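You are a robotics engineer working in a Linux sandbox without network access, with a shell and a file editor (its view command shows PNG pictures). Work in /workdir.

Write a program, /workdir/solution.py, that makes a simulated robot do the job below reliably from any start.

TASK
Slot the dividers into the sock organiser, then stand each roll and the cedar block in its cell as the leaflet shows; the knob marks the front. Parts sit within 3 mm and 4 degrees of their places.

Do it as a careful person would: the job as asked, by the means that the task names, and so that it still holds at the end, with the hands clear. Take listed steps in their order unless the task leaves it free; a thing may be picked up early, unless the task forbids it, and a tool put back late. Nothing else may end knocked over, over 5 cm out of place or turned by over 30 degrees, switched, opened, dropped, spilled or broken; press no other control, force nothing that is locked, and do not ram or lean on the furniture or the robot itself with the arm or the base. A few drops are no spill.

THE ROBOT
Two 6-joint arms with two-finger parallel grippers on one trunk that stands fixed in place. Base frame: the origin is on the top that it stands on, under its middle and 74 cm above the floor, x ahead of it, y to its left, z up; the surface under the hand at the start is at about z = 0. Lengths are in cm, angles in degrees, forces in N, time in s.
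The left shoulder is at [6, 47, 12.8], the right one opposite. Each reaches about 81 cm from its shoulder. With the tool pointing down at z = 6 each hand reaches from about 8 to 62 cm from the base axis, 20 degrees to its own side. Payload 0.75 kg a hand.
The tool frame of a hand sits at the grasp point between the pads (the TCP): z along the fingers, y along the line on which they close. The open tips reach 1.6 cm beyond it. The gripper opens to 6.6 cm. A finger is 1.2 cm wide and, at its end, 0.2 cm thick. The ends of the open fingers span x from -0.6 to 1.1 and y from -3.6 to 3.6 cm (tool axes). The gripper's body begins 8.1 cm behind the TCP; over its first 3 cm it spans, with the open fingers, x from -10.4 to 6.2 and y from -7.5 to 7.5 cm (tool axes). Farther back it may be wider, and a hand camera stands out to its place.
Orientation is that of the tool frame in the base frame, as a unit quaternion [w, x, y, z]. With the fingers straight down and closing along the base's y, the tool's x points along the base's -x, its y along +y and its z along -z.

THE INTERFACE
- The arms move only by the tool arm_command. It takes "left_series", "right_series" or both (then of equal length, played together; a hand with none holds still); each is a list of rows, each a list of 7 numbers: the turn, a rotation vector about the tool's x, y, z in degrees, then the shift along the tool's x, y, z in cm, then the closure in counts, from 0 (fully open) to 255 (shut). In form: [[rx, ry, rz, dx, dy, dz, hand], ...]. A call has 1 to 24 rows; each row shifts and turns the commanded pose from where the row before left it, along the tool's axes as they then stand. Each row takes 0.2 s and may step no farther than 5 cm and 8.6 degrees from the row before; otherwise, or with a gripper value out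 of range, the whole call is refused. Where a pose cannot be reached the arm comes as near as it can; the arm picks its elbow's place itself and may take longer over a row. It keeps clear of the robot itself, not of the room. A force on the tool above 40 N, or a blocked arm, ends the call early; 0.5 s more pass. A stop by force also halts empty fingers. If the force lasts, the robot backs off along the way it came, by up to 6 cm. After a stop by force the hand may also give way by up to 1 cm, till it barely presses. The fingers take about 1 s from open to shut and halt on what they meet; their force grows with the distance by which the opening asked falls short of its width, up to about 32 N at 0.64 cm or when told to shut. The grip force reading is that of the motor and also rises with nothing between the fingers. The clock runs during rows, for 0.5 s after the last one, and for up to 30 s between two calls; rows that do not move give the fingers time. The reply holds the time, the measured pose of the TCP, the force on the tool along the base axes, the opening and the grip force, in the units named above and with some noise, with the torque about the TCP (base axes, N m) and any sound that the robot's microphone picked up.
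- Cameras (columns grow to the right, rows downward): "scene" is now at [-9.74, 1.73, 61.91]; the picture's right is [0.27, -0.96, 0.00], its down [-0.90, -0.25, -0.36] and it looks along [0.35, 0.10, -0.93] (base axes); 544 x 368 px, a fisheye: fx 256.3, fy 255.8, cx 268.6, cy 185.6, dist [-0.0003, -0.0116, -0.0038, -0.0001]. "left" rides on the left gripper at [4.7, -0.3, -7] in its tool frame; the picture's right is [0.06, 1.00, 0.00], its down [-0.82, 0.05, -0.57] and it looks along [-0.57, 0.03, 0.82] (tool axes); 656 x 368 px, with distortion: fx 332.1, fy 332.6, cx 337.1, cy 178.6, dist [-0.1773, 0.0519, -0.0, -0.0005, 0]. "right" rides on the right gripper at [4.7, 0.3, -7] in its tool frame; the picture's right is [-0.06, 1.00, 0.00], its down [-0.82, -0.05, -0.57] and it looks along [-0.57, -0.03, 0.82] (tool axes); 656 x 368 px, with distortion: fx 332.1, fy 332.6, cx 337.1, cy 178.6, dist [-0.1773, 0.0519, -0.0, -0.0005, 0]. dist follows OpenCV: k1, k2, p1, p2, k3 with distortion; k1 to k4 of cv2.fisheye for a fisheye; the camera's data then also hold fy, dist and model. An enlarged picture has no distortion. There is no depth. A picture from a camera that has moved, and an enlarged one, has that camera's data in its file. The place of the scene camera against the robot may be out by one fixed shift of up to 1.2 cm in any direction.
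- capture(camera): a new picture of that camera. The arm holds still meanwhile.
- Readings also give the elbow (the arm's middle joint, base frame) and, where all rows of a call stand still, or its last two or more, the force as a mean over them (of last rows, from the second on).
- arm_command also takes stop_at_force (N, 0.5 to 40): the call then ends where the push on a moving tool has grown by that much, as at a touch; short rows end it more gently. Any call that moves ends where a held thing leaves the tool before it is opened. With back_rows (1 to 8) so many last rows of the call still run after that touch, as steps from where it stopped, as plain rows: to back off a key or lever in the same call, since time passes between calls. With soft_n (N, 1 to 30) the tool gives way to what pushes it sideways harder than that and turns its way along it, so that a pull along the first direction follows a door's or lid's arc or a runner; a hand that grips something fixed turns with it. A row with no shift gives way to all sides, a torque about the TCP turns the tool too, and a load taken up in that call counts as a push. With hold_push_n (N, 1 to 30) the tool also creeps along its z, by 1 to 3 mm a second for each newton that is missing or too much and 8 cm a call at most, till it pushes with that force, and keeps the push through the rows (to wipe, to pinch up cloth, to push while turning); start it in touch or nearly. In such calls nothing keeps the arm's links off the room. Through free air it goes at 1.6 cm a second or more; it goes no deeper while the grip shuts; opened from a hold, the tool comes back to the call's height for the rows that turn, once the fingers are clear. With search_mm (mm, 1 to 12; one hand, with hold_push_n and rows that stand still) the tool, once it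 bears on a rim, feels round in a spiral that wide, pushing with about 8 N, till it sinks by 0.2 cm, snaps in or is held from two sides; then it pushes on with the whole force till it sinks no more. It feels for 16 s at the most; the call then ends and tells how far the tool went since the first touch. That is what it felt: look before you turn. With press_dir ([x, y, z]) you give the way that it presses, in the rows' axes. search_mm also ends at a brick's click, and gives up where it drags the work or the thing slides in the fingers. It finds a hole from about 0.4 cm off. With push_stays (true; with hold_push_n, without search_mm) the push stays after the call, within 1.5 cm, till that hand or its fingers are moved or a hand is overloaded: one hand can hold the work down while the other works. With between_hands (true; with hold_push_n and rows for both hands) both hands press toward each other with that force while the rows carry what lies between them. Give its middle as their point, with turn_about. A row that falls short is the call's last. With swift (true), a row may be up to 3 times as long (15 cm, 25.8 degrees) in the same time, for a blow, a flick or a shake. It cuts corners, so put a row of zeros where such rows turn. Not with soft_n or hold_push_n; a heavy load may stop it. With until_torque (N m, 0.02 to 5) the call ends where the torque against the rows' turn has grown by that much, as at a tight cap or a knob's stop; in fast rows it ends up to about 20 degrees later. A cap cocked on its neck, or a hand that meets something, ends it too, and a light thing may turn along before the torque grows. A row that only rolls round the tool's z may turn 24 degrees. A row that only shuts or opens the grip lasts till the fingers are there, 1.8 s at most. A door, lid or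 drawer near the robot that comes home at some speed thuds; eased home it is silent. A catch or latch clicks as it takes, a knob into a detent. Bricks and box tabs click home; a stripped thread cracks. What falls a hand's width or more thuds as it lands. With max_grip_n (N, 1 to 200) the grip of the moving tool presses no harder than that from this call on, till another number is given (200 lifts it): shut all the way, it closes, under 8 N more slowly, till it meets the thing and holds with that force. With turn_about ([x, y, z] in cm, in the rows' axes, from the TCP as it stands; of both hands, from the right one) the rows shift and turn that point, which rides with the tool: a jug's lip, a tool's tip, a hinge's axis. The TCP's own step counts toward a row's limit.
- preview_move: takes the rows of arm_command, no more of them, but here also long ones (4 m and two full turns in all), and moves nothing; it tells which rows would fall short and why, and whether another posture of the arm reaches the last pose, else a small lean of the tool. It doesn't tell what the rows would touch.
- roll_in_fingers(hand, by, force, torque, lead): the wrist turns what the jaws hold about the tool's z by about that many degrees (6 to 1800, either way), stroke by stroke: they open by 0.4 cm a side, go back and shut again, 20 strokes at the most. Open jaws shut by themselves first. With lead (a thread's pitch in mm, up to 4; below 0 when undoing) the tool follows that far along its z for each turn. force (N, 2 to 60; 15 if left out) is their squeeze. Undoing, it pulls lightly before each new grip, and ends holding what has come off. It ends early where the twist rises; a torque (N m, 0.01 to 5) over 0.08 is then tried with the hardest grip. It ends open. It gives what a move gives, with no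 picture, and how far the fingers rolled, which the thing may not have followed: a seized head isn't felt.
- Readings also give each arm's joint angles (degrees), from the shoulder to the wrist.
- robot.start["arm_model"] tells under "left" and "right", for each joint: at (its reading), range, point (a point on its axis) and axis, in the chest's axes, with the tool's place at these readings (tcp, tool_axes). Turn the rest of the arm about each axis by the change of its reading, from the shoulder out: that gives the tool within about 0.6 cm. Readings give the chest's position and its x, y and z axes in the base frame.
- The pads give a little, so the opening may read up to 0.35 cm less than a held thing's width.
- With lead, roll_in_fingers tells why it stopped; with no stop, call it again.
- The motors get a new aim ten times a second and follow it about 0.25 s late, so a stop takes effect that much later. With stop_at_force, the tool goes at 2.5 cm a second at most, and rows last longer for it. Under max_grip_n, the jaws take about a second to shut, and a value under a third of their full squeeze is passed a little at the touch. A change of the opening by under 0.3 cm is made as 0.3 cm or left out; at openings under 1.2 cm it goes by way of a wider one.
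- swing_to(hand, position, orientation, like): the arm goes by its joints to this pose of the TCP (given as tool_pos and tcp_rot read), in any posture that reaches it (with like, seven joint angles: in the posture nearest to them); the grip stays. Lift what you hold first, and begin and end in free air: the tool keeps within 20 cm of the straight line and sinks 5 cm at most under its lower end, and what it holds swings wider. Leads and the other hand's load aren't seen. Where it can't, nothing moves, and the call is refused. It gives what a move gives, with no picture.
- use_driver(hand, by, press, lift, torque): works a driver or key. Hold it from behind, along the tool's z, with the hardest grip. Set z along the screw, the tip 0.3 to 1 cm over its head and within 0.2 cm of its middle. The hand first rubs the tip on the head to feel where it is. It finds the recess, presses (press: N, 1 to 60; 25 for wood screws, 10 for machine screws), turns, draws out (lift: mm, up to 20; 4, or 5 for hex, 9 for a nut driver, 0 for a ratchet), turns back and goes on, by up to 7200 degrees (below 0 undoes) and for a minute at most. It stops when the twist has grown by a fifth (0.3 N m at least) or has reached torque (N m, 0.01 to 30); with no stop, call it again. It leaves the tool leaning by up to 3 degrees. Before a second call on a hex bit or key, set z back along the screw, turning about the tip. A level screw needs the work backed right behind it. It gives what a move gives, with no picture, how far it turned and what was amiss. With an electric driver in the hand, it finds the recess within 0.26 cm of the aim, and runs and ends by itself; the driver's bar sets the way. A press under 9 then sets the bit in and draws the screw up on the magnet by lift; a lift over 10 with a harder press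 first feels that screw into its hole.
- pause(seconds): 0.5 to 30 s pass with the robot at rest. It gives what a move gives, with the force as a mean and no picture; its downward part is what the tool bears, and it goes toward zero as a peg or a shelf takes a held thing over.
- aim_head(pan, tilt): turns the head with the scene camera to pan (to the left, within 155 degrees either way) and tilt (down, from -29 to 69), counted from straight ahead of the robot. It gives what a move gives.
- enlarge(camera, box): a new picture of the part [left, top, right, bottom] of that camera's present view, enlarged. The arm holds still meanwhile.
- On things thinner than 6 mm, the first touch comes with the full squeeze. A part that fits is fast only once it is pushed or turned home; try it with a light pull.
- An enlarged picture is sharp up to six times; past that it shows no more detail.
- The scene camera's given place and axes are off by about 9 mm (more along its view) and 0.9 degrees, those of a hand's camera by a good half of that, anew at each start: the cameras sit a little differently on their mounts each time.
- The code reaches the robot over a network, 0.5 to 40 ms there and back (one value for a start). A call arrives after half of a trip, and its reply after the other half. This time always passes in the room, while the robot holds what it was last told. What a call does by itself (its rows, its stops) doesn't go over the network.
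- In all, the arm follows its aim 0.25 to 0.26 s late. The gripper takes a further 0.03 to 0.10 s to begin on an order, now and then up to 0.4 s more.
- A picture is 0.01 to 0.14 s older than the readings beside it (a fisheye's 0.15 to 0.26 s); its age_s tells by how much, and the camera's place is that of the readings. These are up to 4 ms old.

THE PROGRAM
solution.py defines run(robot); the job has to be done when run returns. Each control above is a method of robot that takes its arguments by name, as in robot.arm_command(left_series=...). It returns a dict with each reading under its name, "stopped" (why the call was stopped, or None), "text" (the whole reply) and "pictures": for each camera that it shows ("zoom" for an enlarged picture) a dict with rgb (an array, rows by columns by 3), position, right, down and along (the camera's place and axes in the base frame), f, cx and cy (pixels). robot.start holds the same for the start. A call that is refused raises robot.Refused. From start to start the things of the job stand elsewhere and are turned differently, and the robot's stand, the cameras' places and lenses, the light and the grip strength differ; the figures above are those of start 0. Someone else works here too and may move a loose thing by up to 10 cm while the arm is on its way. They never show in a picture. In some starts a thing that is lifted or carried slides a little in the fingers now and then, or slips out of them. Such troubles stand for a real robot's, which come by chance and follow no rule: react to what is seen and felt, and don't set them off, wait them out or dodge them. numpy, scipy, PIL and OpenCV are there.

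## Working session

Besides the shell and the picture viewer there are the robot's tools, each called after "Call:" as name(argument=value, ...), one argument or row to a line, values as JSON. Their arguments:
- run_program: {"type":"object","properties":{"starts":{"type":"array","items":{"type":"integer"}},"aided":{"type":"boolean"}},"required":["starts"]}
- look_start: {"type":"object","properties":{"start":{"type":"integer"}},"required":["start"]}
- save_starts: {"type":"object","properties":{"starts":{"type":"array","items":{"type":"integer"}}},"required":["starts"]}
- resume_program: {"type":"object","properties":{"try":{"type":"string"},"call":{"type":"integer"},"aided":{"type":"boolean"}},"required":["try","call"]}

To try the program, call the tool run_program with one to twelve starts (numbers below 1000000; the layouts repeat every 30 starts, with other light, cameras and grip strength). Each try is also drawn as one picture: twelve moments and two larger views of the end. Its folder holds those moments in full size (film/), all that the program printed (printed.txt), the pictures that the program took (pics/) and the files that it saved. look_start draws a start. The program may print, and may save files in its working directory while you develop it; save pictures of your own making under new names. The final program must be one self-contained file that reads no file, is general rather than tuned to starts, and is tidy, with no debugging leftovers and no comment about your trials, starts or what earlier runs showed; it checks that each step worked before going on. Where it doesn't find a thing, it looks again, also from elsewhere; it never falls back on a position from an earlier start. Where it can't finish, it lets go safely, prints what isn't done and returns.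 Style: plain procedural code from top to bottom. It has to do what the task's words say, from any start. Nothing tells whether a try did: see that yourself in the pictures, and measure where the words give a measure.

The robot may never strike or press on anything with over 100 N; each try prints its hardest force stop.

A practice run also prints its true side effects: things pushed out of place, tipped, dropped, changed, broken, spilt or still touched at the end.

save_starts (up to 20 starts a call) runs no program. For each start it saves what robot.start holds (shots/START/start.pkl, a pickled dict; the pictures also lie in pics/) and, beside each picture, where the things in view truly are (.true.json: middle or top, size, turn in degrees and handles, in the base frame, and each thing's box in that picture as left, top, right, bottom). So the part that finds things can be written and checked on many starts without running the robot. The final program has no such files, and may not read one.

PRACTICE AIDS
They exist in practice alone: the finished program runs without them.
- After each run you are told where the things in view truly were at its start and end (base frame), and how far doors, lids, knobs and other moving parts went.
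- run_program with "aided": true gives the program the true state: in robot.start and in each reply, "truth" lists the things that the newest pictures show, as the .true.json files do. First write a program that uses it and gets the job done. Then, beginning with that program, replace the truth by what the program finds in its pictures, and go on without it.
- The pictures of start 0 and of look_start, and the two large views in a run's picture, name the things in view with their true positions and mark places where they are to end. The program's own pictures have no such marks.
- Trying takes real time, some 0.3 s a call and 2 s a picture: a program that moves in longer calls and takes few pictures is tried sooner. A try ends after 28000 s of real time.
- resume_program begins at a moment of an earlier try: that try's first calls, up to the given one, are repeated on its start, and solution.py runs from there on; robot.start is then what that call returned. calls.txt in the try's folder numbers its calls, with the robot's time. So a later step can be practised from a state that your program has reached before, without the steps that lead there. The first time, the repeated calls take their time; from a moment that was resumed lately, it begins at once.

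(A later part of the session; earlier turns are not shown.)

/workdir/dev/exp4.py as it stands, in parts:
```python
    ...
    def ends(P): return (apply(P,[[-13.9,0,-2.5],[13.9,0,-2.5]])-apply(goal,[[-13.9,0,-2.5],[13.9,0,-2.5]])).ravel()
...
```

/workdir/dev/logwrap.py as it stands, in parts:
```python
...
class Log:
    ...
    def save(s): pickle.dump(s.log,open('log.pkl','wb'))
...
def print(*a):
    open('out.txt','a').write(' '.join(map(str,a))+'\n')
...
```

Call:
run_program(
  starts=[136,137,138,139,140,141,142,143,144,145,146,147],
)

```text
start 136: the program ran to its end; ended at 1044 s after 819 calls; force stops 0; side effects: none; picture: runs/049_start136/film.png
truly, at the start (base frame, cm): sock organiser middle [36.5, 2.0, 4.4], turned -90.0 degrees; long divider middle [43.0, 35.0, 2.9], turned -90.0 degrees; long divider middle [39.0, 35.0, 2.9], turned -90.0 degrees; short divider middle [35.0, 35.0, 2.9], turned -90.0 degrees; short divider middle [31.0, 35.0, 2.9], turned -90.0 degrees; short divider middle [27.0, 35.0, 2.9], turned -90.0 degrees; sock roll middle [35.5, -37.2, 4.0], turned -90.0 degrees; sock roll middle [43.7, -20.8, 4.0], turned -90.0 degrees; sock roll middle [27.3, -29.0, 4.0], turned -90.0 degrees; sock roll middle [43.7, -37.2, 4.0], turned -90.0 degrees; sock roll middle [43.7, -29.0, 4.0], turned -90.0 degrees; sock roll middle [27.3, -37.2, 4.0], turned -90.0 degrees; rolled tie middle [35.5, -20.8, 4.2], turned -90.0 degrees; rolled tie middle [27.3, -20.8, 4.2], turned -90.0 degrees; cedar block middle [35.5, -29.0, 3.9], turned -90.0 degrees; sock tray middle [35.5, -29.0, 0.6], turned -90.0 degrees
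truly, at the end (base frame, cm): sock organiser middle [36.5, 2.0, 4.4], turned -90.0 degrees; long divider middle [41.0, 2.1, 3.3], turned -90.0 degrees; long divider middle [34.3, 2.1, 3.3], turned -90.0 degrees; short divider middle [37.6, 9.1, 3.3], turned 0.0 degrees; short divider middle [37.7, 2.1, 3.3], turned 0.0 degrees; short divider middle [37.7, -4.9, 3.3], turned 180.0 degrees; sock roll middle [44.4, 5.4, 4.4], turned -90.0 degrees; sock roll middle [44.3, 12.5, 4.4], turned -80.0 degrees; sock roll middle [37.6, 5.5, 4.4], turned -147.0 degrees; sock roll middle [37.7, 12.5, 4.4], turned 15.0 degrees; sock roll middle [31.0, 12.5, 4.4], turned 15.0 degrees; sock roll middle [31.0, 5.5, 4.4], turned -15.0 degrees; rolled tie middle [44.3, -8.6, 4.6], turned -120.0 degrees; rolled tie middle [37.7, -8.5, 4.6], turned -90.0 degrees; cedar block middle [31.0, -1.5, 4.3], turned -90.0 degrees; divider tray middle [34.6, 35.0, 1.0], turned -90.0 degrees
truly, parts that move: socket bar switch turns from -6 (shut) to 6 (open) degrees: -6 at the start, -6 to -6 on the way, -6 at the end
Done: all dividers and rolls are in their places.

start 137: the program ran to its end; ended at 934 s after 713 calls; force stops 0; side effects: none; picture: runs/049_start137/film.png
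truly, at the start (base frame, cm): sock organiser middle [36.5, 2.0, 4.4], turned -90.0 degrees; long divider middle [43.8, 34.4, 2.9], turned -88.0 degrees; long divider middle [39.8, 34.2, 2.9], turned -88.0 degrees; short divider middle [35.8, 34.1, 2.9], turned -88.0 degrees; short divider middle [31.8, 33.9, 2.9], turned -88.0 degrees; short divider middle [27.8, 33.8, 2.9], turned -88.0 degrees; sock roll middle [35.5, -37.2, 4.0], turned -90.0 degrees; sock roll middle [43.7, -20.8, 4.0], turned -90.0 degrees; sock roll middle [27.3, -29.0, 4.0], turned -90.0 degrees; sock roll middle [43.7, -37.2, 4.0], turned -90.0 degrees; sock roll middle [43.7, -29.0, 4.0], turned -90.0 degrees; sock roll middle [27.3, -37.2, 4.0], turned -90.0 degrees; rolled tie middle [35.5, -20.8, 4.2], turned -90.0 degrees; rolled tie middle [27.3, -20.8, 4.2], turned -90.0 degrees; cedar block middle [35.5, -29.0, 3.9], turned -90.0 degrees; sock tray middle [35.5, -29.0, 0.6], turned -90.0 degrees
truly, at the end (base frame, cm): sock organiser middle [36.5, 2.0, 4.4], turned -90.0 degrees; long divider middle [34.3, 2.0, 3.3], turned -90.0 degrees; long divider middle [41.0, 2.0, 3.3], turned -90.0 degrees; short divider middle [37.6, 9.0, 3.3], turned 0.0 degrees; short divider middle [37.7, 2.0, 3.3], turned 0.0 degrees; short divider middle [37.7, -5.0, 3.3], turned -180.0 degrees; sock roll middle [44.4, 12.4, 4.4], turned -30.0 degrees; sock roll middle [44.3, 5.6, 4.4], turned -76.0 degrees; sock roll middle [37.5, 5.4, 4.4], turned 0.0 degrees; sock roll middle [37.5, 12.5, 4.4], turned 14.0 degrees; sock roll middle [30.9, 12.5, 4.4], turned 27.0 degrees; sock roll middle [31.1, 5.3, 4.4], turned 29.0 degrees; rolled tie middle [44.3, -8.6, 4.6], turned -121.0 degrees; rolled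 tie middle [37.7, -8.5, 4.6], turned -90.0 degrees; cedar block middle [30.9, -1.6, 4.3], turned -90.0 degrees; divider tray middle [35.3, 34.1, 1.0], turned -87.0 degrees
truly, parts that move: socket bar switch turns from -6 (shut) to 6 (open) degrees: -6 at the start, -6 to -6 on the way, -6 at the end
Done: all dividers and rolls are in their places.

start 138: the program ran to its end; ended at 956 s after 736 calls; force stops 0; side effects: none; picture: runs/049_start138/film.png
truly, at the start (base frame, cm): sock organiser middle [36.6, 2.6, 4.4], turned -90.0 degrees; long divider middle [43.0, 35.0, 2.9], turned -90.0 degrees; long divider middle [39.0, 35.0, 2.9], turned -90.0 degrees; short divider middle [35.0, 35.0, 2.9], turned -90.0 degrees; short divider middle [31.0, 35.0, 2.9], turned -90.0 degrees; short divider middle [27.0, 35.0, 2.9], turned -90.0 degrees; sock roll middle [35.5, -37.2, 4.0], turned -90.0 degrees; sock roll middle [43.7, -20.8, 4.0], turned -90.0 degrees; sock roll middle [27.3, -29.0, 4.0], turned -90.0 degrees; sock roll middle [43.7, -37.2, 4.0], turned -90.0 degrees; sock roll middle [43.7, -29.0, 4.0], turned -90.0 degrees; sock roll middle [27.3, -37.2, 4.0], turned -90.0 degrees; rolled tie middle [35.5, -20.8, 4.2], turned -90.0 degrees; rolled tie middle [27.3, -20.8, 4.2], turned -90.0 degrees; cedar block middle [35.5, -29.0, 3.9], turned -90.0 degrees; sock tray middle [35.5, -29.0, 0.6], turned -90.0 degrees
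truly, at the end (base frame, cm): sock organiser middle [36.6, 2.6, 4.4], turned -90.0 degrees; long divider middle [41.1, 2.5, 3.3], turned -90.0 degrees; long divider middle [34.4, 2.6, 3.3], turned -90.0 degrees; short divider middle [37.7, 9.5, 3.3], turned 0.0 degrees; short divider middle [37.8, 2.6, 3.3], turned 0.0 degrees; short divider middle [37.8, -4.4, 3.3], turned 180.0 degrees; sock roll middle [44.5, 6.0, 4.4], turned -90.0 degrees; sock roll middle [44.5, 13.0, 4.4], turned -75.0 degrees; sock roll middle [37.7, 6.2, 4.4], turned -150.0 degrees; sock roll middle [37.7, 13.2, 4.4], turned 15.0 degrees; sock roll middle [31.0, 13.1, 4.4], turned 16.0 degrees; sock roll middle [31.2, 6.2, 4.4], turned -16.0 degrees; rolled tie middle [44.5, -8.0, 4.6], turned -119.0 degrees; rolled tie middle [37.8, -8.0, 4.6], turned -90.0 degrees; cedar block middle [31.0, -1.0, 4.3], turned -89.0 degrees; divider tray middle [34.8, 35.0, 1.0], turned -90.0 degrees
truly, parts that move: socket bar switch turns from -6 (shut) to 6 (open) degrees: -6 at the start, -6 to -6 on the way, -6 at the end
Done: all dividers and rolls are in their places.

start 139: the program ran to its end; ended at 870 s after 685 calls; force stops 0; side effects: none; picture: runs/049_start139/film.png
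truly, at the start (base frame, cm): sock organiser middle [31.5, -3.0, 4.4], turned -90.0 degrees; long divider middle [38.0, 30.0, 2.9], turned -90.0 degrees; long divider middle [34.0, 30.0, 2.9], turned -90.0 degrees; short divider middle [30.0, 30.0, 2.9], turned -90.0 degrees; short divider middle [26.0, 30.0, 2.9], turned -90.0 degrees; short divider middle [22.0, 30.0, 2.9], turned -90.0 degrees; sock roll middle [30.5, -42.2, 4.0], turned -90.0 degrees; sock roll middle [38.7, -25.8, 4.0], turned -90.0 degrees; sock roll middle [22.3, -34.0, 4.0], turned -90.0 degrees; sock roll middle [38.7, -42.2, 4.0], turned -90.0 degrees; sock roll middle [38.7, -34.0, 4.0], turned -90.0 degrees; sock roll middle [22.3, -42.2, 4.0], turned -90.0 degrees; rolled tie middle [30.5, -25.8, 4.2], turned -90.0 degrees; rolled tie middle [22.3, -25.8, 4.2], turned -90.0 degrees; cedar block middle [30.5, -34.0, 3.9], turned -90.0 degrees; sock tray middle [30.5, -34.0, 0.6], turned -90.0 degrees
truly, at the end (base frame, cm): sock organiser middle [31.5, -3.0, 4.4], turned -90.0 degrees; long divider middle [29.4, -3.1, 3.3], turned -90.0 degrees; long divider middle [36.1, -3.1, 3.3], turned -90.0 degrees; short divider middle [32.8, 3.9, 3.3], turned 0.0 degrees; short divider middle [32.7, -3.1, 3.3], turned 180.0 degrees; short divider middle [32.7, -10.1, 3.3], turned 180.0 degrees; sock roll middle [39.3, 7.4, 4.4], turned -59.0 degrees; sock roll middle [39.5, 0.5, 4.4], turned -76.0 degrees; sock roll middle [32.6, 0.5, 4.4], turned -135.0 degrees; sock roll middle [32.7, 7.5, 4.4], turned -45.0 degrees; sock roll middle [26.0, 7.6, 4.4], turned -90.0 degrees; sock roll middle [26.1, 0.4, 4.4], turned -75.0 degrees; rolled tie middle [39.4, -13.5, 4.6], turned -120.0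 degrees; rolled tie middle [32.7, -13.5, 4.6], turned -90.0 degrees; cedar block middle [26.0, -6.5, 4.3], turned -90.0 degrees; sock tray middle [30.5, -34.0, 0.6], turned -90.0 degrees
truly, parts that move: socket bar switch turns from -6 (shut) to 6 (open) degrees: -6 at the start, -6 to -6 on the way, -6 at the end
Done: all dividers and rolls are in their places.

start 140: the program ran to its end; ended at 943 s after 763 calls; force stops 0; side effects: none; picture: runs/049_start140/film.png
truly, at the start (base frame, cm): sock organiser middle [31.5, 2.0, 4.4], turned -90.0 degrees; long divider middle [38.0, 35.0, 2.9], turned -90.0 degrees; long divider middle [34.0, 35.0, 2.9], turned -90.0 degrees; short divider middle [30.0, 35.0, 2.9], turned -90.0 degrees; short divider middle [26.0, 35.0, 2.9], turned -90.0 degrees; short divider middle [22.0, 35.0, 2.9], turned -90.0 degrees; sock roll middle [30.5, -37.2, 4.0], turned -90.0 degrees; sock roll middle [38.7, -20.8, 4.0], turned -90.0 degrees; sock roll middle [22.3, -29.0, 4.0], turned -90.0 degrees; sock roll middle [38.7, -37.2, 4.0], turned -90.0 degrees; sock roll middle [38.7, -29.0, 4.0], turned -90.0 degrees; sock roll middle [22.3, -37.2, 4.0], turned -90.0 degrees; rolled tie middle [30.5, -20.8, 4.2], turned -90.0 degrees; rolled tie middle [22.3, -20.8, 4.2], turned -90.0 degrees; cedar block middle [30.5, -29.0, 3.9], turned -90.0 degrees; sock tray middle [30.5, -29.0, 0.6], turned -90.0 degrees
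truly, at the end (base frame, cm): sock organiser middle [31.5, 2.0, 4.4], turned -90.0 degrees; long divider middle [29.3, 2.1, 3.3], turned -90.0 degrees; long divider middle [36.0, 2.1, 3.3], turned -90.0 degrees; short divider middle [32.7, 2.1, 3.3], turned 0.0 degrees; short divider middle [32.7, 9.1, 3.3], turned 0.0 degrees; short divider middle [32.7, -4.9, 3.3], turned 180.0 degrees; sock roll middle [39.3, 12.6, 4.4], turned -15.0 degrees; sock roll middle [39.4, 5.6, 4.4], turned -90.0 degrees; sock roll middle [32.5, 5.6, 4.4], turned -134.0 degrees; sock roll middle [32.6, 12.6, 4.4], turned 15.0 degrees; sock roll middle [26.0, 12.5, 4.4], turned 30.0 degrees; sock roll middle [25.9, 5.4, 4.4], turned 30.0 degrees; rolled tie middle [39.4, -8.5, 4.6], turned -120.0 degrees; rolled tie middle [32.7, -8.4, 4.6], turned -90.0 degrees; cedar block middle [26.0, -1.4, 4.3], turned -90.0 degrees; divider tray middle [29.8, 35.0, 1.0], turned -90.0 degrees
truly, parts that move: socket bar switch turns from -6 (shut) to 6 (open) degrees: -6 at the start, -6 to -6 on the way, -6 at the end
Done: all dividers and rolls are in their places.

start 141: the program ran to its end; ended at 1073 s after 813 calls; force stops 0; side effects: none; picture: runs/049_start141/film.png
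truly, at the start (base frame, cm): sock organiser middle [36.5, 2.0, 4.4], turned -90.0 degrees; long divider middle [43.8, 34.1, 2.9], turned -90.0 degrees; long divider middle [39.8, 34.1, 2.9], turned -90.0 degrees; short divider middle [35.8, 34.1, 2.9], turned -90.0 degrees; short divider middle [31.8, 34.1, 2.9], turned -90.0 degrees; short divider middle [27.8, 34.1, 2.9], turned -90.0 degrees; sock roll middle [35.5, -37.2, 4.0], turned -90.0 degrees; sock roll middle [43.7, -20.8, 4.0], turned -90.0 degrees; sock roll middle [27.3, -29.0, 4.0], turned -90.0 degrees; sock roll middle [43.7, -37.2, 4.0], turned -90.0 degrees; sock roll middle [43.7, -29.0, 4.0], turned -90.0 degrees; sock roll middle [27.3, -37.2, 4.0], turned -90.0 degrees; rolled tie middle [34.0, -20.4, 4.2], turned 85.0 degrees; rolled tie middle [27.3, -20.8, 4.2], turned -90.0 degrees; cedar block middle [35.5, -29.0, 3.9], turned -90.0 degrees; sock tray middle [35.5, -29.0, 0.6], turned -90.0 degrees
truly, at the end (base frame, cm): sock organiser middle [36.5, 2.0, 4.4], turned -90.0 degrees; long divider middle [41.0, 2.1, 3.3], turned -90.0 degrees; long divider middle [34.3, 2.1, 3.3], turned -90.0 degrees; short divider middle [37.7, 9.1, 3.3], turned 0.0 degrees; short divider middle [37.7, 2.1, 3.3], turned 0.0 degrees; short divider middle [37.7, -4.9, 3.3], turned -180.0 degrees; sock roll middle [44.4, 5.5, 4.4], turned -90.0 degrees; sock roll middle [44.3, 12.5, 4.4], turned -85.0 degrees; sock roll middle [37.6, 12.5, 4.4], turned -22.0 degrees; sock roll middle [37.6, 5.6, 4.4], turned -60.0 degrees; sock roll middle [31.0, 12.6, 4.4], turned 16.0 degrees; sock roll middle [31.0, 5.5, 4.4], turned 29.0 degrees; rolled tie middle [44.3, -8.4, 4.6], turned 55.0 degrees; rolled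 tie middle [37.6, -8.5, 4.6], turned -83.0 degrees; cedar block middle [30.9, -1.6, 4.3], turned -75.0 degrees; divider tray middle [35.5, 34.1, 1.0], turned -90.0 degrees
truly, parts that move: socket bar switch turns from -6 (shut) to 6 (open) degrees: -6 at the start, -6 to -6 on the way, -6 at the end
Done: all dividers and rolls are in their places.

start 142: the program ran to its end; ended at 1100 s after 861 calls; force stops 0; side effects: none; picture: runs/049_start142/film.png
truly, at the start (base frame, cm): sock organiser middle [36.5, 2.0, 4.4], turned -90.0 degrees; long divider middle [44.6, 33.9, 2.9], turned -90.0 degrees; long divider middle [40.6, 33.9, 2.9], turned -90.0 degrees; short divider middle [36.6, 33.9, 2.9], turned -90.0 degrees; short divider middle [32.6, 33.9, 2.9], turned -90.0 degrees; short divider middle [28.6, 34.0, 2.9], turned -90.0 degrees; sock roll middle [35.5, -37.2, 4.0], turned -90.0 degrees; sock roll middle [43.7, -20.8, 4.0], turned -90.0 degrees; sock roll middle [27.3, -29.0, 4.0], turned -90.0 degrees; sock roll middle [43.7, -37.2, 4.0], turned -90.0 degrees; sock roll middle [43.7, -29.0, 4.0], turned -90.0 degrees; sock roll middle [27.3, -37.2, 4.0], turned -90.0 degrees; rolled tie middle [35.5, -20.8, 4.2], turned -90.0 degrees; rolled tie middle [27.3, -20.8, 4.2], turned -90.0 degrees; cedar block middle [35.5, -29.0, 3.9], turned -90.0 degrees; sock tray middle [35.5, -29.0, 0.6], turned -90.0 degrees
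truly, at the end (base frame, cm): sock organiser middle [36.5, 2.1, 4.4], turned -90.0 degrees; long divider middle [41.0, 2.2, 3.3], turned -90.0 degrees; long divider middle [34.3, 2.2, 3.3], turned -90.0 degrees; short divider middle [37.6, 9.1, 3.3], turned 0.0 degrees; short divider middle [37.6, 2.2, 3.3], turned 0.0 degrees; short divider middle [37.6, -4.9, 3.3], turned 0.0 degrees; sock roll middle [44.2, 12.6, 4.4], turned -55.0 degrees; sock roll middle [44.3, 5.7, 4.4], turned -78.0 degrees; sock roll middle [37.6, 5.5, 4.4], turned -134.0 degrees; sock roll middle [37.6, 12.6, 4.4], turned 16.0 degrees; sock roll middle [30.9, 12.6, 4.4], turned -14.0 degrees; sock roll middle [30.9, 5.5, 4.4], turned -15.0 degrees; rolled tie middle [44.5, -8.6, 4.6], turned -120.0 degrees; rolled tie middle [37.5, -8.3, 4.6], turned -89.0 degrees; cedar block middle [30.9, -1.4, 4.3], turned -89.0 degrees; divider tray middle [36.3, 33.9, 1.0], turned -90.0 degrees
truly, parts that move: socket bar switch turns from -6 (shut) to 6 (open) degrees: -6 at the start, -6 to -6 on the way, -6 at the end
Done: all dividers and rolls are in their places.

start 143: the program ran to its end; ended at 1055 s after 844 calls; force stops 0; side effects: none; picture: runs/049_start143/film.png
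truly, at the start (base frame, cm): sock organiser middle [31.6, 1.8, 4.4], turned -90.0 degrees; long divider middle [39.5, 33.8, 2.9], turned -91.0 degrees; long divider middle [35.5, 33.9, 2.9], turned -91.0 degrees; short divider middle [31.5, 33.9, 2.9], turned -91.0 degrees; short divider middle [27.5, 34.0, 2.9], turned -91.0 degrees; short divider middle [23.5, 34.0, 2.9], turned -91.0 degrees; sock roll middle [30.5, -37.2, 4.0], turned -90.0 degrees; sock roll middle [38.7, -20.8, 4.0], turned -90.0 degrees; sock roll middle [22.3, -29.0, 4.0], turned -90.0 degrees; sock roll middle [38.7, -37.2, 4.0], turned -90.0 degrees; sock roll middle [38.7, -29.0, 4.0], turned -90.0 degrees; sock roll middle [22.3, -37.2, 4.0], turned -90.0 degrees; rolled tie middle [30.5, -20.8, 4.2], turned -90.0 degrees; rolled tie middle [22.3, -20.8, 4.2], turned -90.0 degrees; cedar block middle [30.5, -29.0, 3.9], turned -90.0 degrees; sock tray middle [30.5, -29.0, 0.6], turned -90.0 degrees
truly, at the end (base frame, cm): sock organiser middle [31.6, 1.8, 4.4], turned -90.0 degrees; long divider middle [29.4, 1.9, 3.3], turned -90.0 degrees; long divider middle [36.1, 1.9, 3.3], turned -90.0 degrees; short divider middle [32.8, 8.9, 3.3], turned 0.0 degrees; short divider middle [32.8, 1.9, 3.3], turned 0.0 degrees; short divider middle [32.7, -5.1, 3.3], turned 180.0 degrees; sock roll middle [39.4, 5.2, 4.4], turned -92.0 degrees; sock roll middle [39.5, 12.3, 4.4], turned -63.0 degrees; sock roll middle [32.7, 5.4, 4.4], turned 44.0 degrees; sock roll middle [32.7, 12.4, 4.4], turned 13.0 degrees; sock roll middle [26.1, 12.3, 4.4], turned 29.0 degrees; sock roll middle [26.1, 5.4, 4.4], turned 74.0 degrees; rolled tie middle [39.4, -8.8, 4.6], turned -62.0 degrees; rolled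 tie middle [32.6, -8.8, 4.6], turned -92.0 degrees; cedar block middle [26.0, -1.7, 4.3], turned -92.0 degrees; divider tray middle [31.2, 33.9, 1.0], turned -91.0 degrees
truly, parts that move: socket bar switch turns from -6 (shut) to 6 (open) degrees: -6 at the start, -6 to -6 on the way, -6 at the end
Done: all dividers and rolls are in their places.

start 144: the program ran to its end; ended at 1141 s after 889 calls; force stops 0; side effects: none; picture: runs/049_start144/film.png
truly, at the start (base frame, cm): sock organiser middle [36.5, 2.0, 4.4], turned -90.0 degrees; long divider middle [43.0, 35.0, 2.9], turned -90.0 degrees; long divider middle [39.0, 35.0, 2.9], turned -90.0 degrees; short divider middle [35.0, 35.0, 2.9], turned -90.0 degrees; short divider middle [31.0, 35.0, 2.9], turned -90.0 degrees; short divider middle [27.0, 35.0, 2.9], turned -90.0 degrees; sock roll middle [35.5, -37.2, 4.0], turned -90.0 degrees; sock roll middle [43.7, -20.8, 4.0], turned -90.0 degrees; sock roll middle [27.3, -29.0, 4.0], turned -90.0 degrees; sock roll middle [43.7, -37.2, 4.0], turned -90.0 degrees; sock roll middle [43.7, -29.0, 4.0], turned -90.0 degrees; sock roll middle [27.3, -37.2, 4.0], turned -90.0 degrees; rolled tie middle [35.5, -20.8, 4.2], turned -90.0 degrees; rolled tie middle [27.3, -20.8, 4.2], turned -90.0 degrees; cedar block middle [35.5, -29.0, 3.9], turned -90.0 degrees; sock tray middle [35.5, -29.0, 0.6], turned -90.0 degrees
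truly, at the end (base frame, cm): sock organiser middle [36.5, 2.0, 4.4], turned -90.0 degrees; long divider middle [41.0, 1.9, 3.3], turned -90.0 degrees; long divider middle [34.3, 1.9, 3.3], turned -90.0 degrees; short divider middle [37.7, 8.9, 3.3], turned 0.0 degrees; short divider middle [37.7, 1.9, 3.3], turned 0.0 degrees; short divider middle [37.7, -5.1, 3.3], turned -180.0 degrees; sock roll middle [44.4, 12.5, 4.4], turned -29.0 degrees; sock roll middle [44.4, 5.5, 4.4], turned -59.0 degrees; sock roll middle [37.6, 12.5, 4.4], turned -30.0 degrees; sock roll middle [37.6, 5.6, 4.4], turned -59.0 degrees; sock roll middle [30.9, 12.5, 4.4], turned 1.0 degrees; sock roll middle [30.9, 5.5, 4.4], turned 46.0 degrees; rolled tie middle [44.3, -8.5, 4.6], turned -120.0 degrees; rolled tie middle [37.7, -8.5, 4.6], turned -89.0 degrees; cedar block middle [31.0, -1.5, 4.3], turned -89.0 degrees; divider tray middle [34.9, 35.0, 1.0], turned -90.0 degrees
truly, parts that move: socket bar switch turns from -6 (shut) to 6 (open) degrees: -6 at the start, -6 to -6 on the way, -6 at the end
Done: all dividers and rolls are in their places.

start 145: the program ran to its end; ended at 1045 s after 798 calls; force stops 0; side effects: none; picture: runs/049_start145/film.png
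truly, at the start (base frame, cm): sock organiser middle [36.5, 2.0, 4.4], turned -90.0 degrees; long divider middle [43.0, 35.0, 2.9], turned -90.0 degrees; long divider middle [39.0, 35.0, 2.9], turned -90.0 degrees; short divider middle [35.0, 35.0, 2.9], turned -90.0 degrees; short divider middle [31.0, 35.0, 2.9], turned -90.0 degrees; short divider middle [27.0, 35.0, 2.9], turned -90.0 degrees; sock roll middle [35.5, -37.2, 4.0], turned -90.0 degrees; sock roll middle [43.7, -20.8, 4.0], turned -90.0 degrees; sock roll middle [27.3, -29.0, 4.0], turned -90.0 degrees; sock roll middle [43.7, -37.2, 4.0], turned -90.0 degrees; sock roll middle [43.7, -29.0, 4.0], turned -90.0 degrees; sock roll middle [27.3, -37.2, 4.0], turned -90.0 degrees; rolled tie middle [35.5, -20.8, 4.2], turned -90.0 degrees; rolled tie middle [27.3, -20.8, 4.2], turned -90.0 degrees; cedar block middle [35.5, -29.0, 3.9], turned -90.0 degrees; sock tray middle [35.5, -29.0, 0.6], turned -90.0 degrees
truly, at the end (base frame, cm): sock organiser middle [36.5, 2.0, 4.4], turned -90.0 degrees; long divider middle [41.0, 1.9, 3.3], turned -90.0 degrees; long divider middle [34.3, 1.9, 3.3], turned -90.0 degrees; short divider middle [37.6, 8.9, 3.3], turned 0.0 degrees; short divider middle [37.6, 1.9, 3.3], turned 0.0 degrees; short divider middle [37.6, -5.1, 3.3], turned 180.0 degrees; sock roll middle [44.3, 12.4, 4.4], turned -30.0 degrees; sock roll middle [44.2, 5.6, 4.4], turned -78.0 degrees; sock roll middle [37.5, 12.6, 4.4], turned -45.0 degrees; sock roll middle [37.6, 5.7, 4.4], turned -58.0 degrees; sock roll middle [30.9, 12.5, 4.4], turned 15.0 degrees; sock roll middle [31.0, 5.6, 4.4], turned 29.0 degrees; rolled tie middle [44.3, -8.5, 4.6], turned -120.0 degrees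; rolled tie middle [37.6, -8.5, 4.6], turned -96.0 degrees; cedar block middle [30.9, -1.5, 4.3], turned -90.0 degrees; divider tray middle [34.6, 35.0, 1.0], turned -90.0 degrees
truly, parts that move: socket bar switch turns from -6 (shut) to 6 (open) degrees: -6 at the start, -6 to -6 on the way, -6 at the end
Done: all dividers and rolls are in their places.

start 146: the program ran to its end; ended at 998 s after 791 calls; force stops 0; side effects: none; picture: runs/049_start146/film.png
truly, at the start (base frame, cm): sock organiser middle [31.5, 2.0, 4.4], turned -90.0 degrees; long divider middle [38.0, 35.0, 2.9], turned -90.0 degrees; long divider middle [34.0, 35.0, 2.9], turned -90.0 degrees; short divider middle [30.0, 35.0, 2.9], turned -90.0 degrees; short divider middle [26.0, 35.0, 2.9], turned -90.0 degrees; short divider middle [22.0, 35.0, 2.9], turned -90.0 degrees; sock roll middle [30.5, -37.2, 4.0], turned -90.0 degrees; sock roll middle [38.7, -20.8, 4.0], turned -90.0 degrees; sock roll middle [22.3, -29.0, 4.0], turned -90.0 degrees; sock roll middle [38.7, -37.2, 4.0], turned -90.0 degrees; sock roll middle [38.7, -29.0, 4.0], turned -90.0 degrees; sock roll middle [22.3, -37.2, 4.0], turned -90.0 degrees; rolled tie middle [30.5, -20.8, 4.2], turned -90.0 degrees; rolled tie middle [22.3, -20.8, 4.2], turned -90.0 degrees; cedar block middle [30.5, -29.0, 3.9], turned -90.0 degrees; sock tray middle [30.5, -29.0, 0.6], turned -90.0 degrees
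truly, at the end (base frame, cm): sock organiser middle [31.5, 2.0, 4.4], turned -90.0 degrees; long divider middle [29.4, 2.0, 3.3], turned -90.0 degrees; long divider middle [36.0, 2.0, 3.3], turned -90.0 degrees; short divider middle [32.7, -5.0, 3.3], turned 180.0 degrees; short divider middle [32.7, 2.0, 3.3], turned 0.0 degrees; short divider middle [32.7, 9.0, 3.3], turned -180.0 degrees; sock roll middle [39.4, 12.4, 4.4], turned -29.0 degrees; sock roll middle [39.3, 5.6, 4.4], turned -85.0 degrees; sock roll middle [32.6, 12.5, 4.4], turned -14.0 degrees; sock roll middle [32.6, 5.6, 4.4], turned -60.0 degrees; sock roll middle [26.1, 12.4, 4.4], turned 30.0 degrees; sock roll middle [26.0, 5.4, 4.4], turned 30.0 degrees; rolled tie middle [39.4, -8.5, 4.6], turned -59.0 degrees; rolled tie middle [32.7, -8.4, 4.6], turned -86.0 degrees; cedar block middle [26.1, -1.6, 4.3], turned -89.0 degrees; divider tray middle [30.0, 35.0, 1.0], turned -90.0 degrees
truly, parts that move: socket bar switch turns from -6 (shut) to 6 (open) degrees: -6 at the start, -6 to -6 on the way, -6 at the end
Done: all dividers and rolls are in their places.

start 147: the program ran to its end; ended at 1209 s after 970 calls; force stops 0; side effects: none; picture: runs/049_start147/film.png
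truly, at the start (base frame, cm): sock organiser middle [36.5, 2.0, 4.4], turned -90.0 degrees; long divider middle [43.0, 35.0, 2.9], turned -90.0 degrees; long divider middle [39.0, 35.0, 2.9], turned -90.0 degrees; short divider middle [35.0, 35.0, 2.9], turned -90.0 degrees; short divider middle [31.0, 35.0, 2.9], turned -90.0 degrees; short divider middle [27.0, 35.0, 2.9], turned -90.0 degrees; sock roll middle [35.5, -37.2, 4.0], turned -90.0 degrees; sock roll middle [43.7, -20.8, 4.0], turned -90.0 degrees; sock roll middle [27.3, -29.0, 4.0], turned -90.0 degrees; sock roll middle [43.7, -37.2, 4.0], turned -90.0 degrees; sock roll middle [43.7, -29.0, 4.0], turned -90.0 degrees; sock roll middle [27.3, -37.2, 4.0], turned -90.0 degrees; rolled tie middle [35.5, -20.8, 4.2], turned -90.0 degrees; rolled tie middle [27.3, -20.8, 4.2], turned -90.0 degrees; cedar block middle [35.5, -29.0, 3.9], turned -90.0 degrees; sock tray middle [35.5, -29.0, 0.6], turned -90.0 degrees
truly, at the end (base frame, cm): sock organiser middle [36.5, 2.0, 4.4], turned -90.0 degrees; long divider middle [41.0, 1.9, 3.3], turned -90.0 degrees; long divider middle [34.3, 1.9, 3.3], turned -90.0 degrees; short divider middle [37.6, 8.9, 3.3], turned 0.0 degrees; short divider middle [37.7, 1.9, 3.3], turned 0.0 degrees; short divider middle [37.7, -5.1, 3.3], turned 180.0 degrees; sock roll middle [44.3, 5.4, 4.4], turned -76.0 degrees; sock roll middle [44.3, 12.5, 4.4], turned -24.0 degrees; sock roll middle [37.6, 12.5, 4.4], turned -45.0 degrees; sock roll middle [37.5, 5.6, 4.4], turned -44.0 degrees; sock roll middle [30.9, 12.6, 4.4], turned 4.0 degrees; sock roll middle [31.0, 5.6, 4.4], turned -13.0 degrees; rolled tie middle [44.4, -8.5, 4.6], turned -120.0 degrees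; rolled tie middle [37.6, -8.6, 4.6], turned -85.0 degrees; cedar block middle [31.0, -1.5, 4.3], turned -90.0 degrees; divider tray middle [34.8, 35.0, 1.0], turned -90.0 degrees
truly, parts that move: socket bar switch turns from -6 (shut) to 6 (open) degrees: -6 at the start, -6 to -6 on the way, -6 at the end
Done: all dividers and rolls are in their places.
```

```bash
cd /workdir && cat > /tmp/j.py <<'E'
import numpy as np
E={136:((36.5,2.0),[(44.4,5.4),(44.3,12.5),(37.6,5.5),(37.7,12.5),(31.0,12.5),(31.0,5.5),(44.3,-8.6),(37.7,-8.5),(31.0,-1.5)]),
137:((36.5,2.0),[(44.4,12.4),(44.3,5.6),(37.5,5.4),(37.5,12.5),(30.9,12.5),(31.1,5.3),(44.3,-8.6),(37.7,-8.5),(30.9,-1.6)]),
138:((36.6,2.6),[(44.5,6.0),(44.5,13.0),(37.7,6.2),(37.7,13.2),(31.0,13.1),(31.2,6.2),(44.5,-8.0),(37.8,-8.0),(31.0,-1.0)]),
139:((31.5,-3.0),[(39.3,7.4),(39.5,.5),(32.6,.5),(32.7,7.5),(26.0,7.6),(26.1,.4),(39.4,-13.5),(32.7,-13.5),(26.0,-6.5)]),
140:((31.5,2.0),[(39.3,12.6),(39.4,5.6),(32.5,5.6),(32.6,12.6),(26.0,12.5),(25.9,5.4),(39.4,-8.5),(32.7,-8.4),(26.0,-1.4)]),
141:((36.5,2.0),[(44.4,5.5),(44.3,12.5),(37.6,12.5),(37.6,5.6),(31.0,12.6),(31.0,5.5),(44.3,-8.4),(37.6,-8.5),(30.9,-1.6)]),
142:((36.5,2.1),[(44.2,12.6),(44.3,5.7),(37.6,5.5),(37.6,12.6),(30.9,12.6),(30.9,5.5),(44.5,-8.6),(37.5,-8.3),(30.9,-1.4)]),
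143:((31.6,1.8),[(39.4,5.2),(39.5,12.3),(32.7,5.4),(32.7,12.4),(26.1,12.3),(26.1,5.4),(39.4,-8.8),(32.6,-8.8),(26.0,-1.7)]),
144:((36.5,2.0),[(44.4,12.5),(44.4,5.5),(37.6,12.5),(37.6,5.6),(30.9,12.5),(30.9,5.5),(44.3,-8.5),(37.7,-8.5),(31.0,-1.5)]),
145:((36.5,2.0),[(44.3,12.4),(44.2,5.6),(37.5,12.6),(37.6,5.7),(30.9,12.5),(31.0,5.6),(44.3,-8.5),(37.6,-8.5),(30.9,-1.5)]),
146:((31.5,2.0),[(39.4,12.4),(39.3,5.6),(32.6,12.5),(32.6,5.6),(26.1,12.4),(26.0,5.4),(39.4,-8.5),(32.7,-8.4),(26.1,-1.6)]),
147:((36.5,2.0),[(44.3,5.4),(44.3,12.5),(37.6,12.5),(37.5,5.6),(30.9,12.6),(31.0,5.6),(44.4,-8.5),(37.6,-8.6),(31.0,-1.5)])}
for s,(o,P) in E.items():
    C=np.array([(o[0]+1.175+x,o[1]+y) for x in(-20/3,0,20/3) for y in(-10.5,-3.5,3.5,10.5)])
    print(s,np.sort([10*np.linalg.norm(C-p,axis=1).min() for p in P])[::-1][:3].round(1))
E
python3 /tmp/j.py
python3 - <<'E'
from PIL import Image, ImageDraw
import glob
o=Image.new('RGB',(4*400,3*330))
for k,s in enumerate(range(136,148)):
    f=sorted(glob.glob(f'/workdir/runs/049_start{s}/pics/*_scene.png'))[-1]
    i=Image.open(f).convert('RGB').crop((140,20,420,251)).resize((400,330),Image.LANCZOS)
    ImageDraw.Draw(i).text((5,5),str(s),fill=(255,0,0))
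    o.paste(i,((k%4)*400,(k//4)*330))
o.save('/tmp/ends.png')
E
```

```text
136 [1.2 1.1 0.7]
137 [2.2 2.  1.7]
138 [1.5 1.4 1.2]
139 [1.6 1.4 1.1]
140 [2.  1.5 1.2]
141 [1.5 1.2 1.1]
142 [2.6 2.  1.5]
143 [2.  1.2 1.2]
144 [1.2 1.1 1.1]
145 [2.1 2.  1.7]
146 [1.4 1.4 1.2]
147 [2.  1.5 1.2]
```

View /tmp/ends.png

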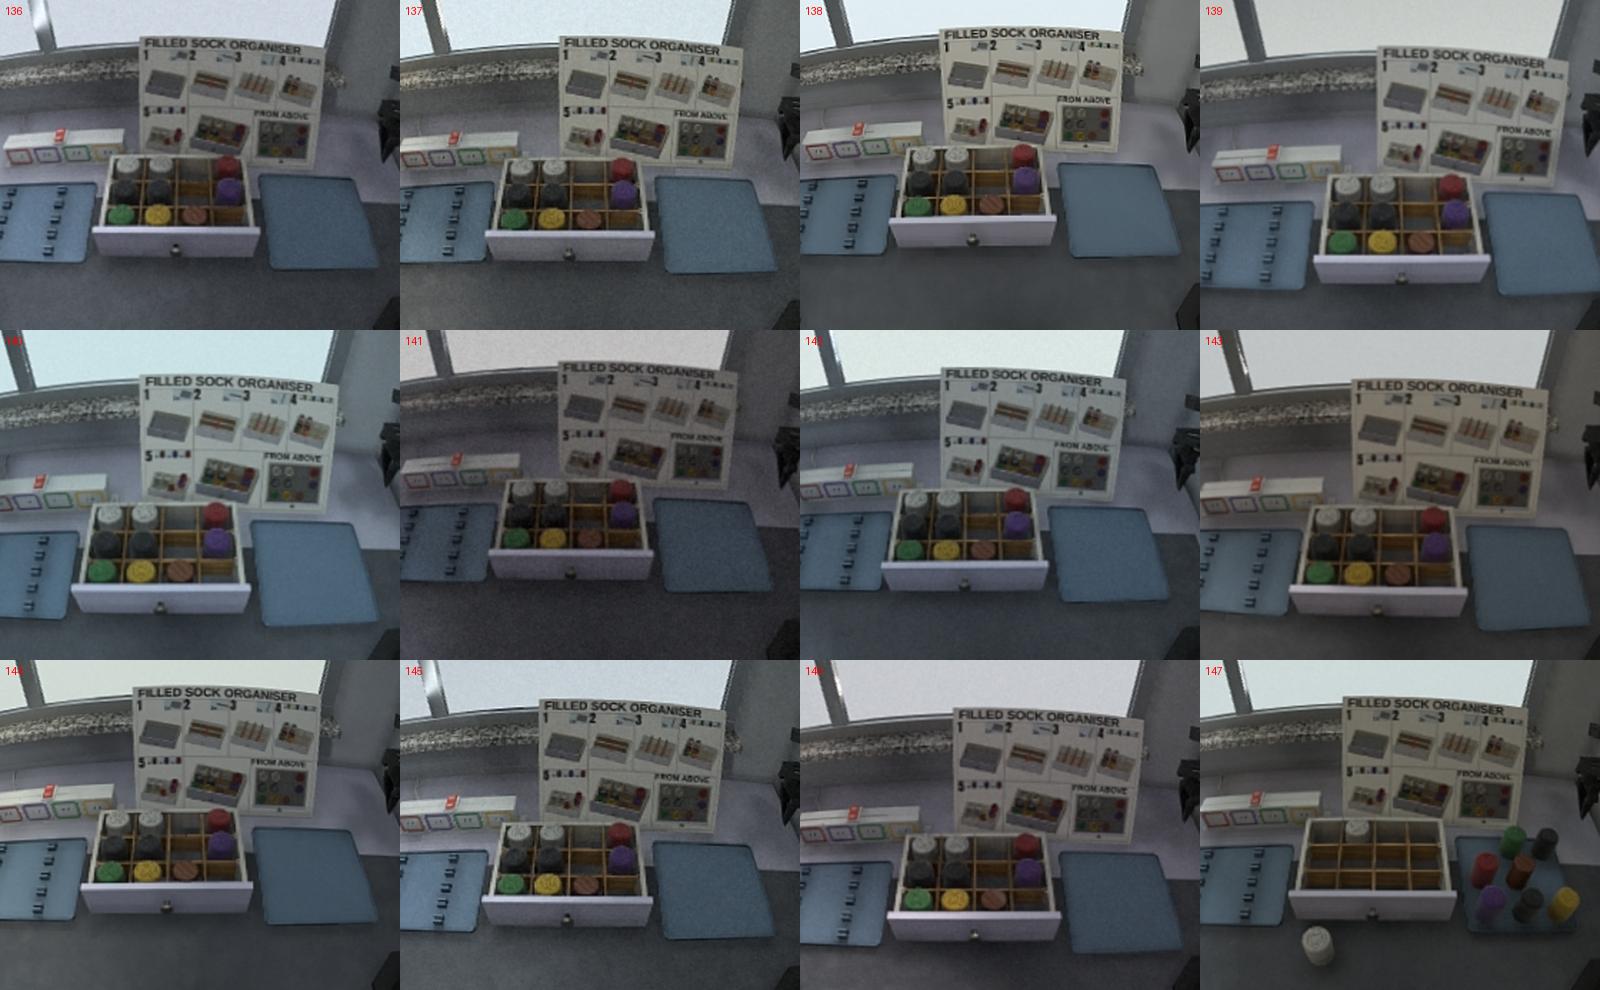

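```bash
cd /workdir && python3 - <<'E'
from PIL import Image, ImageDraw
import glob,os
items=[]
for s in range(136,148):
    fs=sorted(glob.glob(f'/workdir/runs/049_start{s}/pics/*_scene.png'),key=lambda f:int(os.path.basename(f).split('_')[0]))
    print(s,[os.path.basename(f).split('_')[0] for f in fs])
    if s in (142,147): items+= [(s,f) for f in fs[2:]]
n=len(items); print(n)
cols=4; rows=(n+cols-1)//cols
o=Image.new('RGB',(cols*400,rows*290))
for k,(s,f) in enumerate(items):
    i=Image.open(f).convert('RGB').crop((110,40,440,280)).resize((400,290),Image.LANCZOS)
    ImageDraw.Draw(i).text((5,5),f'{s} '+os.path.basename(f),fill=(255,0,0))
    o.paste(i,((k%cols)*400,(k//cols)*290))
o.save('/tmp/ends2.png')
E
```

```text
136 ['000', '006', '227', '350', '826', '866']
137 ['000', '006', '224', '349', '759']
138 ['000', '006', '319', '782']
139 ['000', '005', '233', '358', '730']
140 ['000', '006', '310', '810']
141 ['000', '006', '228', '350', '861']
142 ['000', '007', '232', '353', '400', '910']
143 ['000', '007', '316', '894']
144 ['000', '006', '227', '352', '939']
145 ['000', '006', '238', '363', '810', '846']
146 ['000', '005', '338', '839']
147 ['000', '007', '270', '395', '511', '1022']
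8
```

View /tmp/ends2.png

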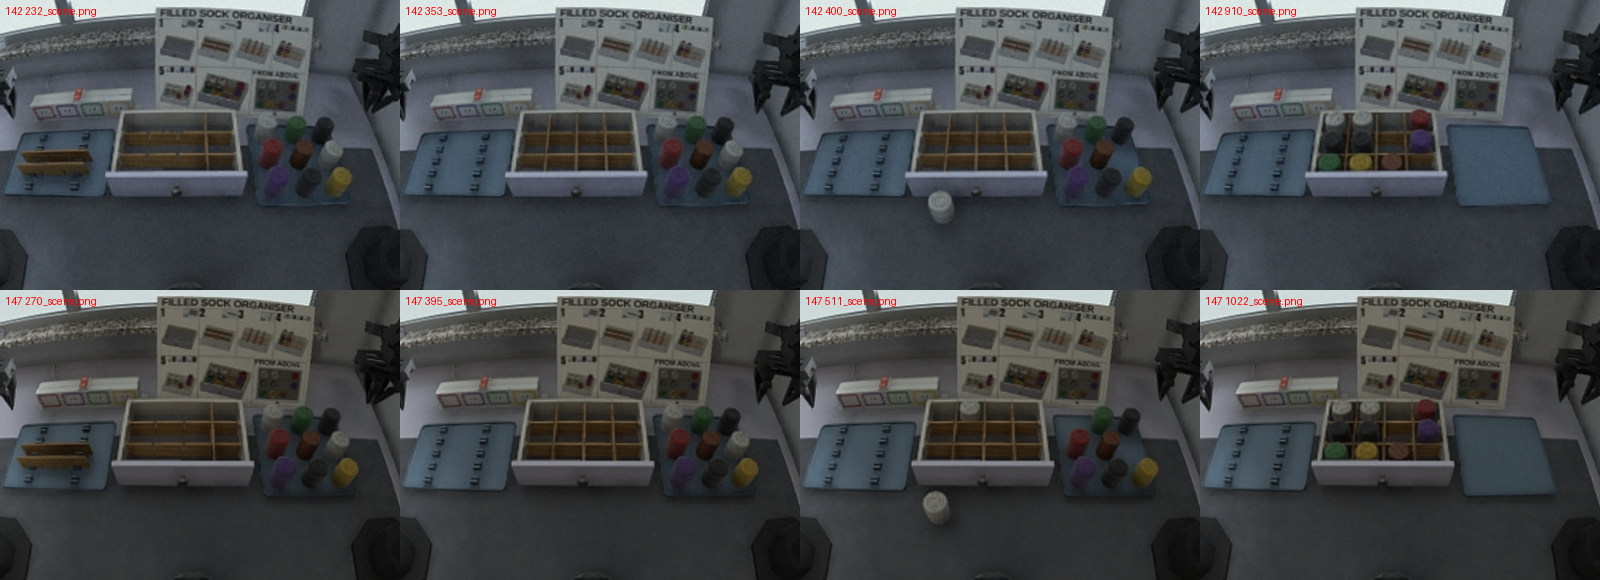

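```bash
cd /workdir && python3 - <<'E'
from PIL import Image, ImageDraw
items=[(136,'826'),(136,'866'),(145,'810'),(145,'846')]
o=Image.new('RGB',(1600,330))
for k,(s,n) in enumerate(items):
    i=Image.open(f'/workdir/runs/049_start{s}/pics/{n}_scene.png').convert('RGB').crop((170,70,400,260)).resize((400,330),Image.LANCZOS)
    ImageDraw.Draw(i).text((5,5),f'{s} {n}',fill=(255,0,0)); o.paste(i,(k*400,0))
o.save('/tmp/ends3.png')
E
cmp solution.py old/solution_048.py && cmp solution.py runs/049_start147/solution.py && echo same; python3 -m pyflakes solution.py 2>&1 | head; grep -n -E "open\(|pickle|truth|print\(|import |start [0-9]|trial " solution.py; grep -n "#" solution.py | cut -c1-150
```

```text
same
python3.13: No module named pyflakes
5:import cv2
6:import numpy as np
7:from scipy.ndimage import binary_fill_holes, binary_opening
8:from scipy.optimize import linear_sum_assignment
9:from scipy.signal import fftconvolve
10:from scipy.spatial import ConvexHull
11:from scipy.spatial.transform import Rotation
767:        trial = {**thing, 'pose': frame((x, y, thing['shape']['radius'] + 0.3 + abs(slope) / 30), tip @ thing['pose'][:3, :3])}
816:        trial = {'shape': shape, 'pose': pose}
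949:        for trial in trials:
953:        for trial in sorted(trials, key=lambda trial: -trial['rating']):
1196:        trial = {**thing, 'pose': raised(thing['pose'], -slide)}
1500:        print(f'Stopped early: {trouble}.')
1503:        print(f"Not done: a {thing['kind']} {name}; {thing.get('trouble') or 'it is not in its place'}.")
1505:        print('Done: all dividers and rolls are in their places.')
41:# How far a roll may measure from its place when it is set down, and at a later check.
44:# How far a roll settles toward the back as it is let go.
47:# Heights of a divider's middle at which it meets the rims, and at which a short one rests astride the long ones.
51:# Radius, height and rounding of the rims.
58:# Colours are logarithms of lightness, red to green and blue to green, against the organiser's grey floor.
59:# Drawn colours are against the leaflet's paper.
60:# A tint weighs red, green and blue so that the thing stands out from what lies round it.
78:# ---------------------------------------------------------------- frames
147:# ---------------------------------------------------------------- the arms
345:# ---------------------------------------------------------------- shapes
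515:# ---------------------------------------------------------------- fitting shapes to pictures
670:# ---------------------------------------------------------------- looking
994:# ---------------------------------------------------------------- the leaflet
1036:# ---------------------------------------------------------------- planning
1150:# ---------------------------------------------------------------- picking and placing
1386:# ---------------------------------------------------------------- the job
```

View /tmp/ends3.png

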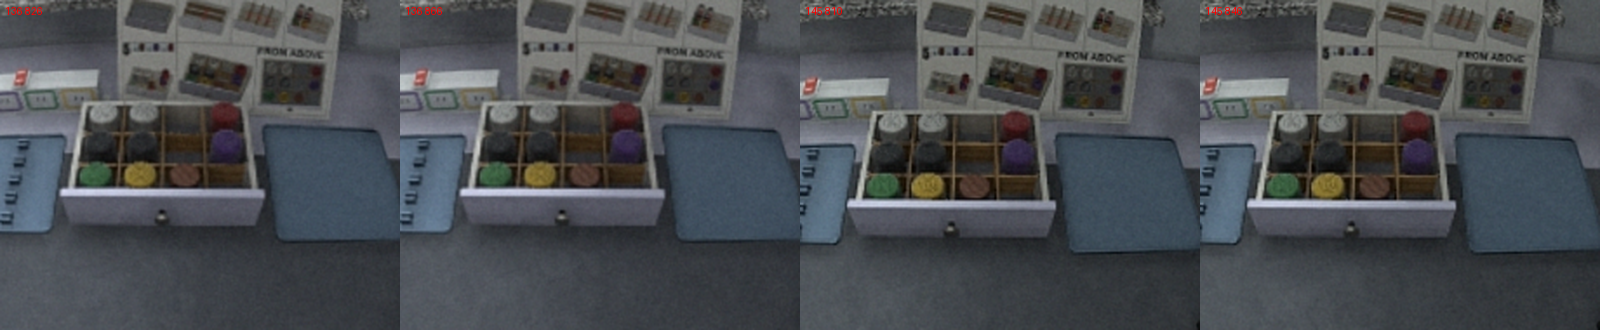

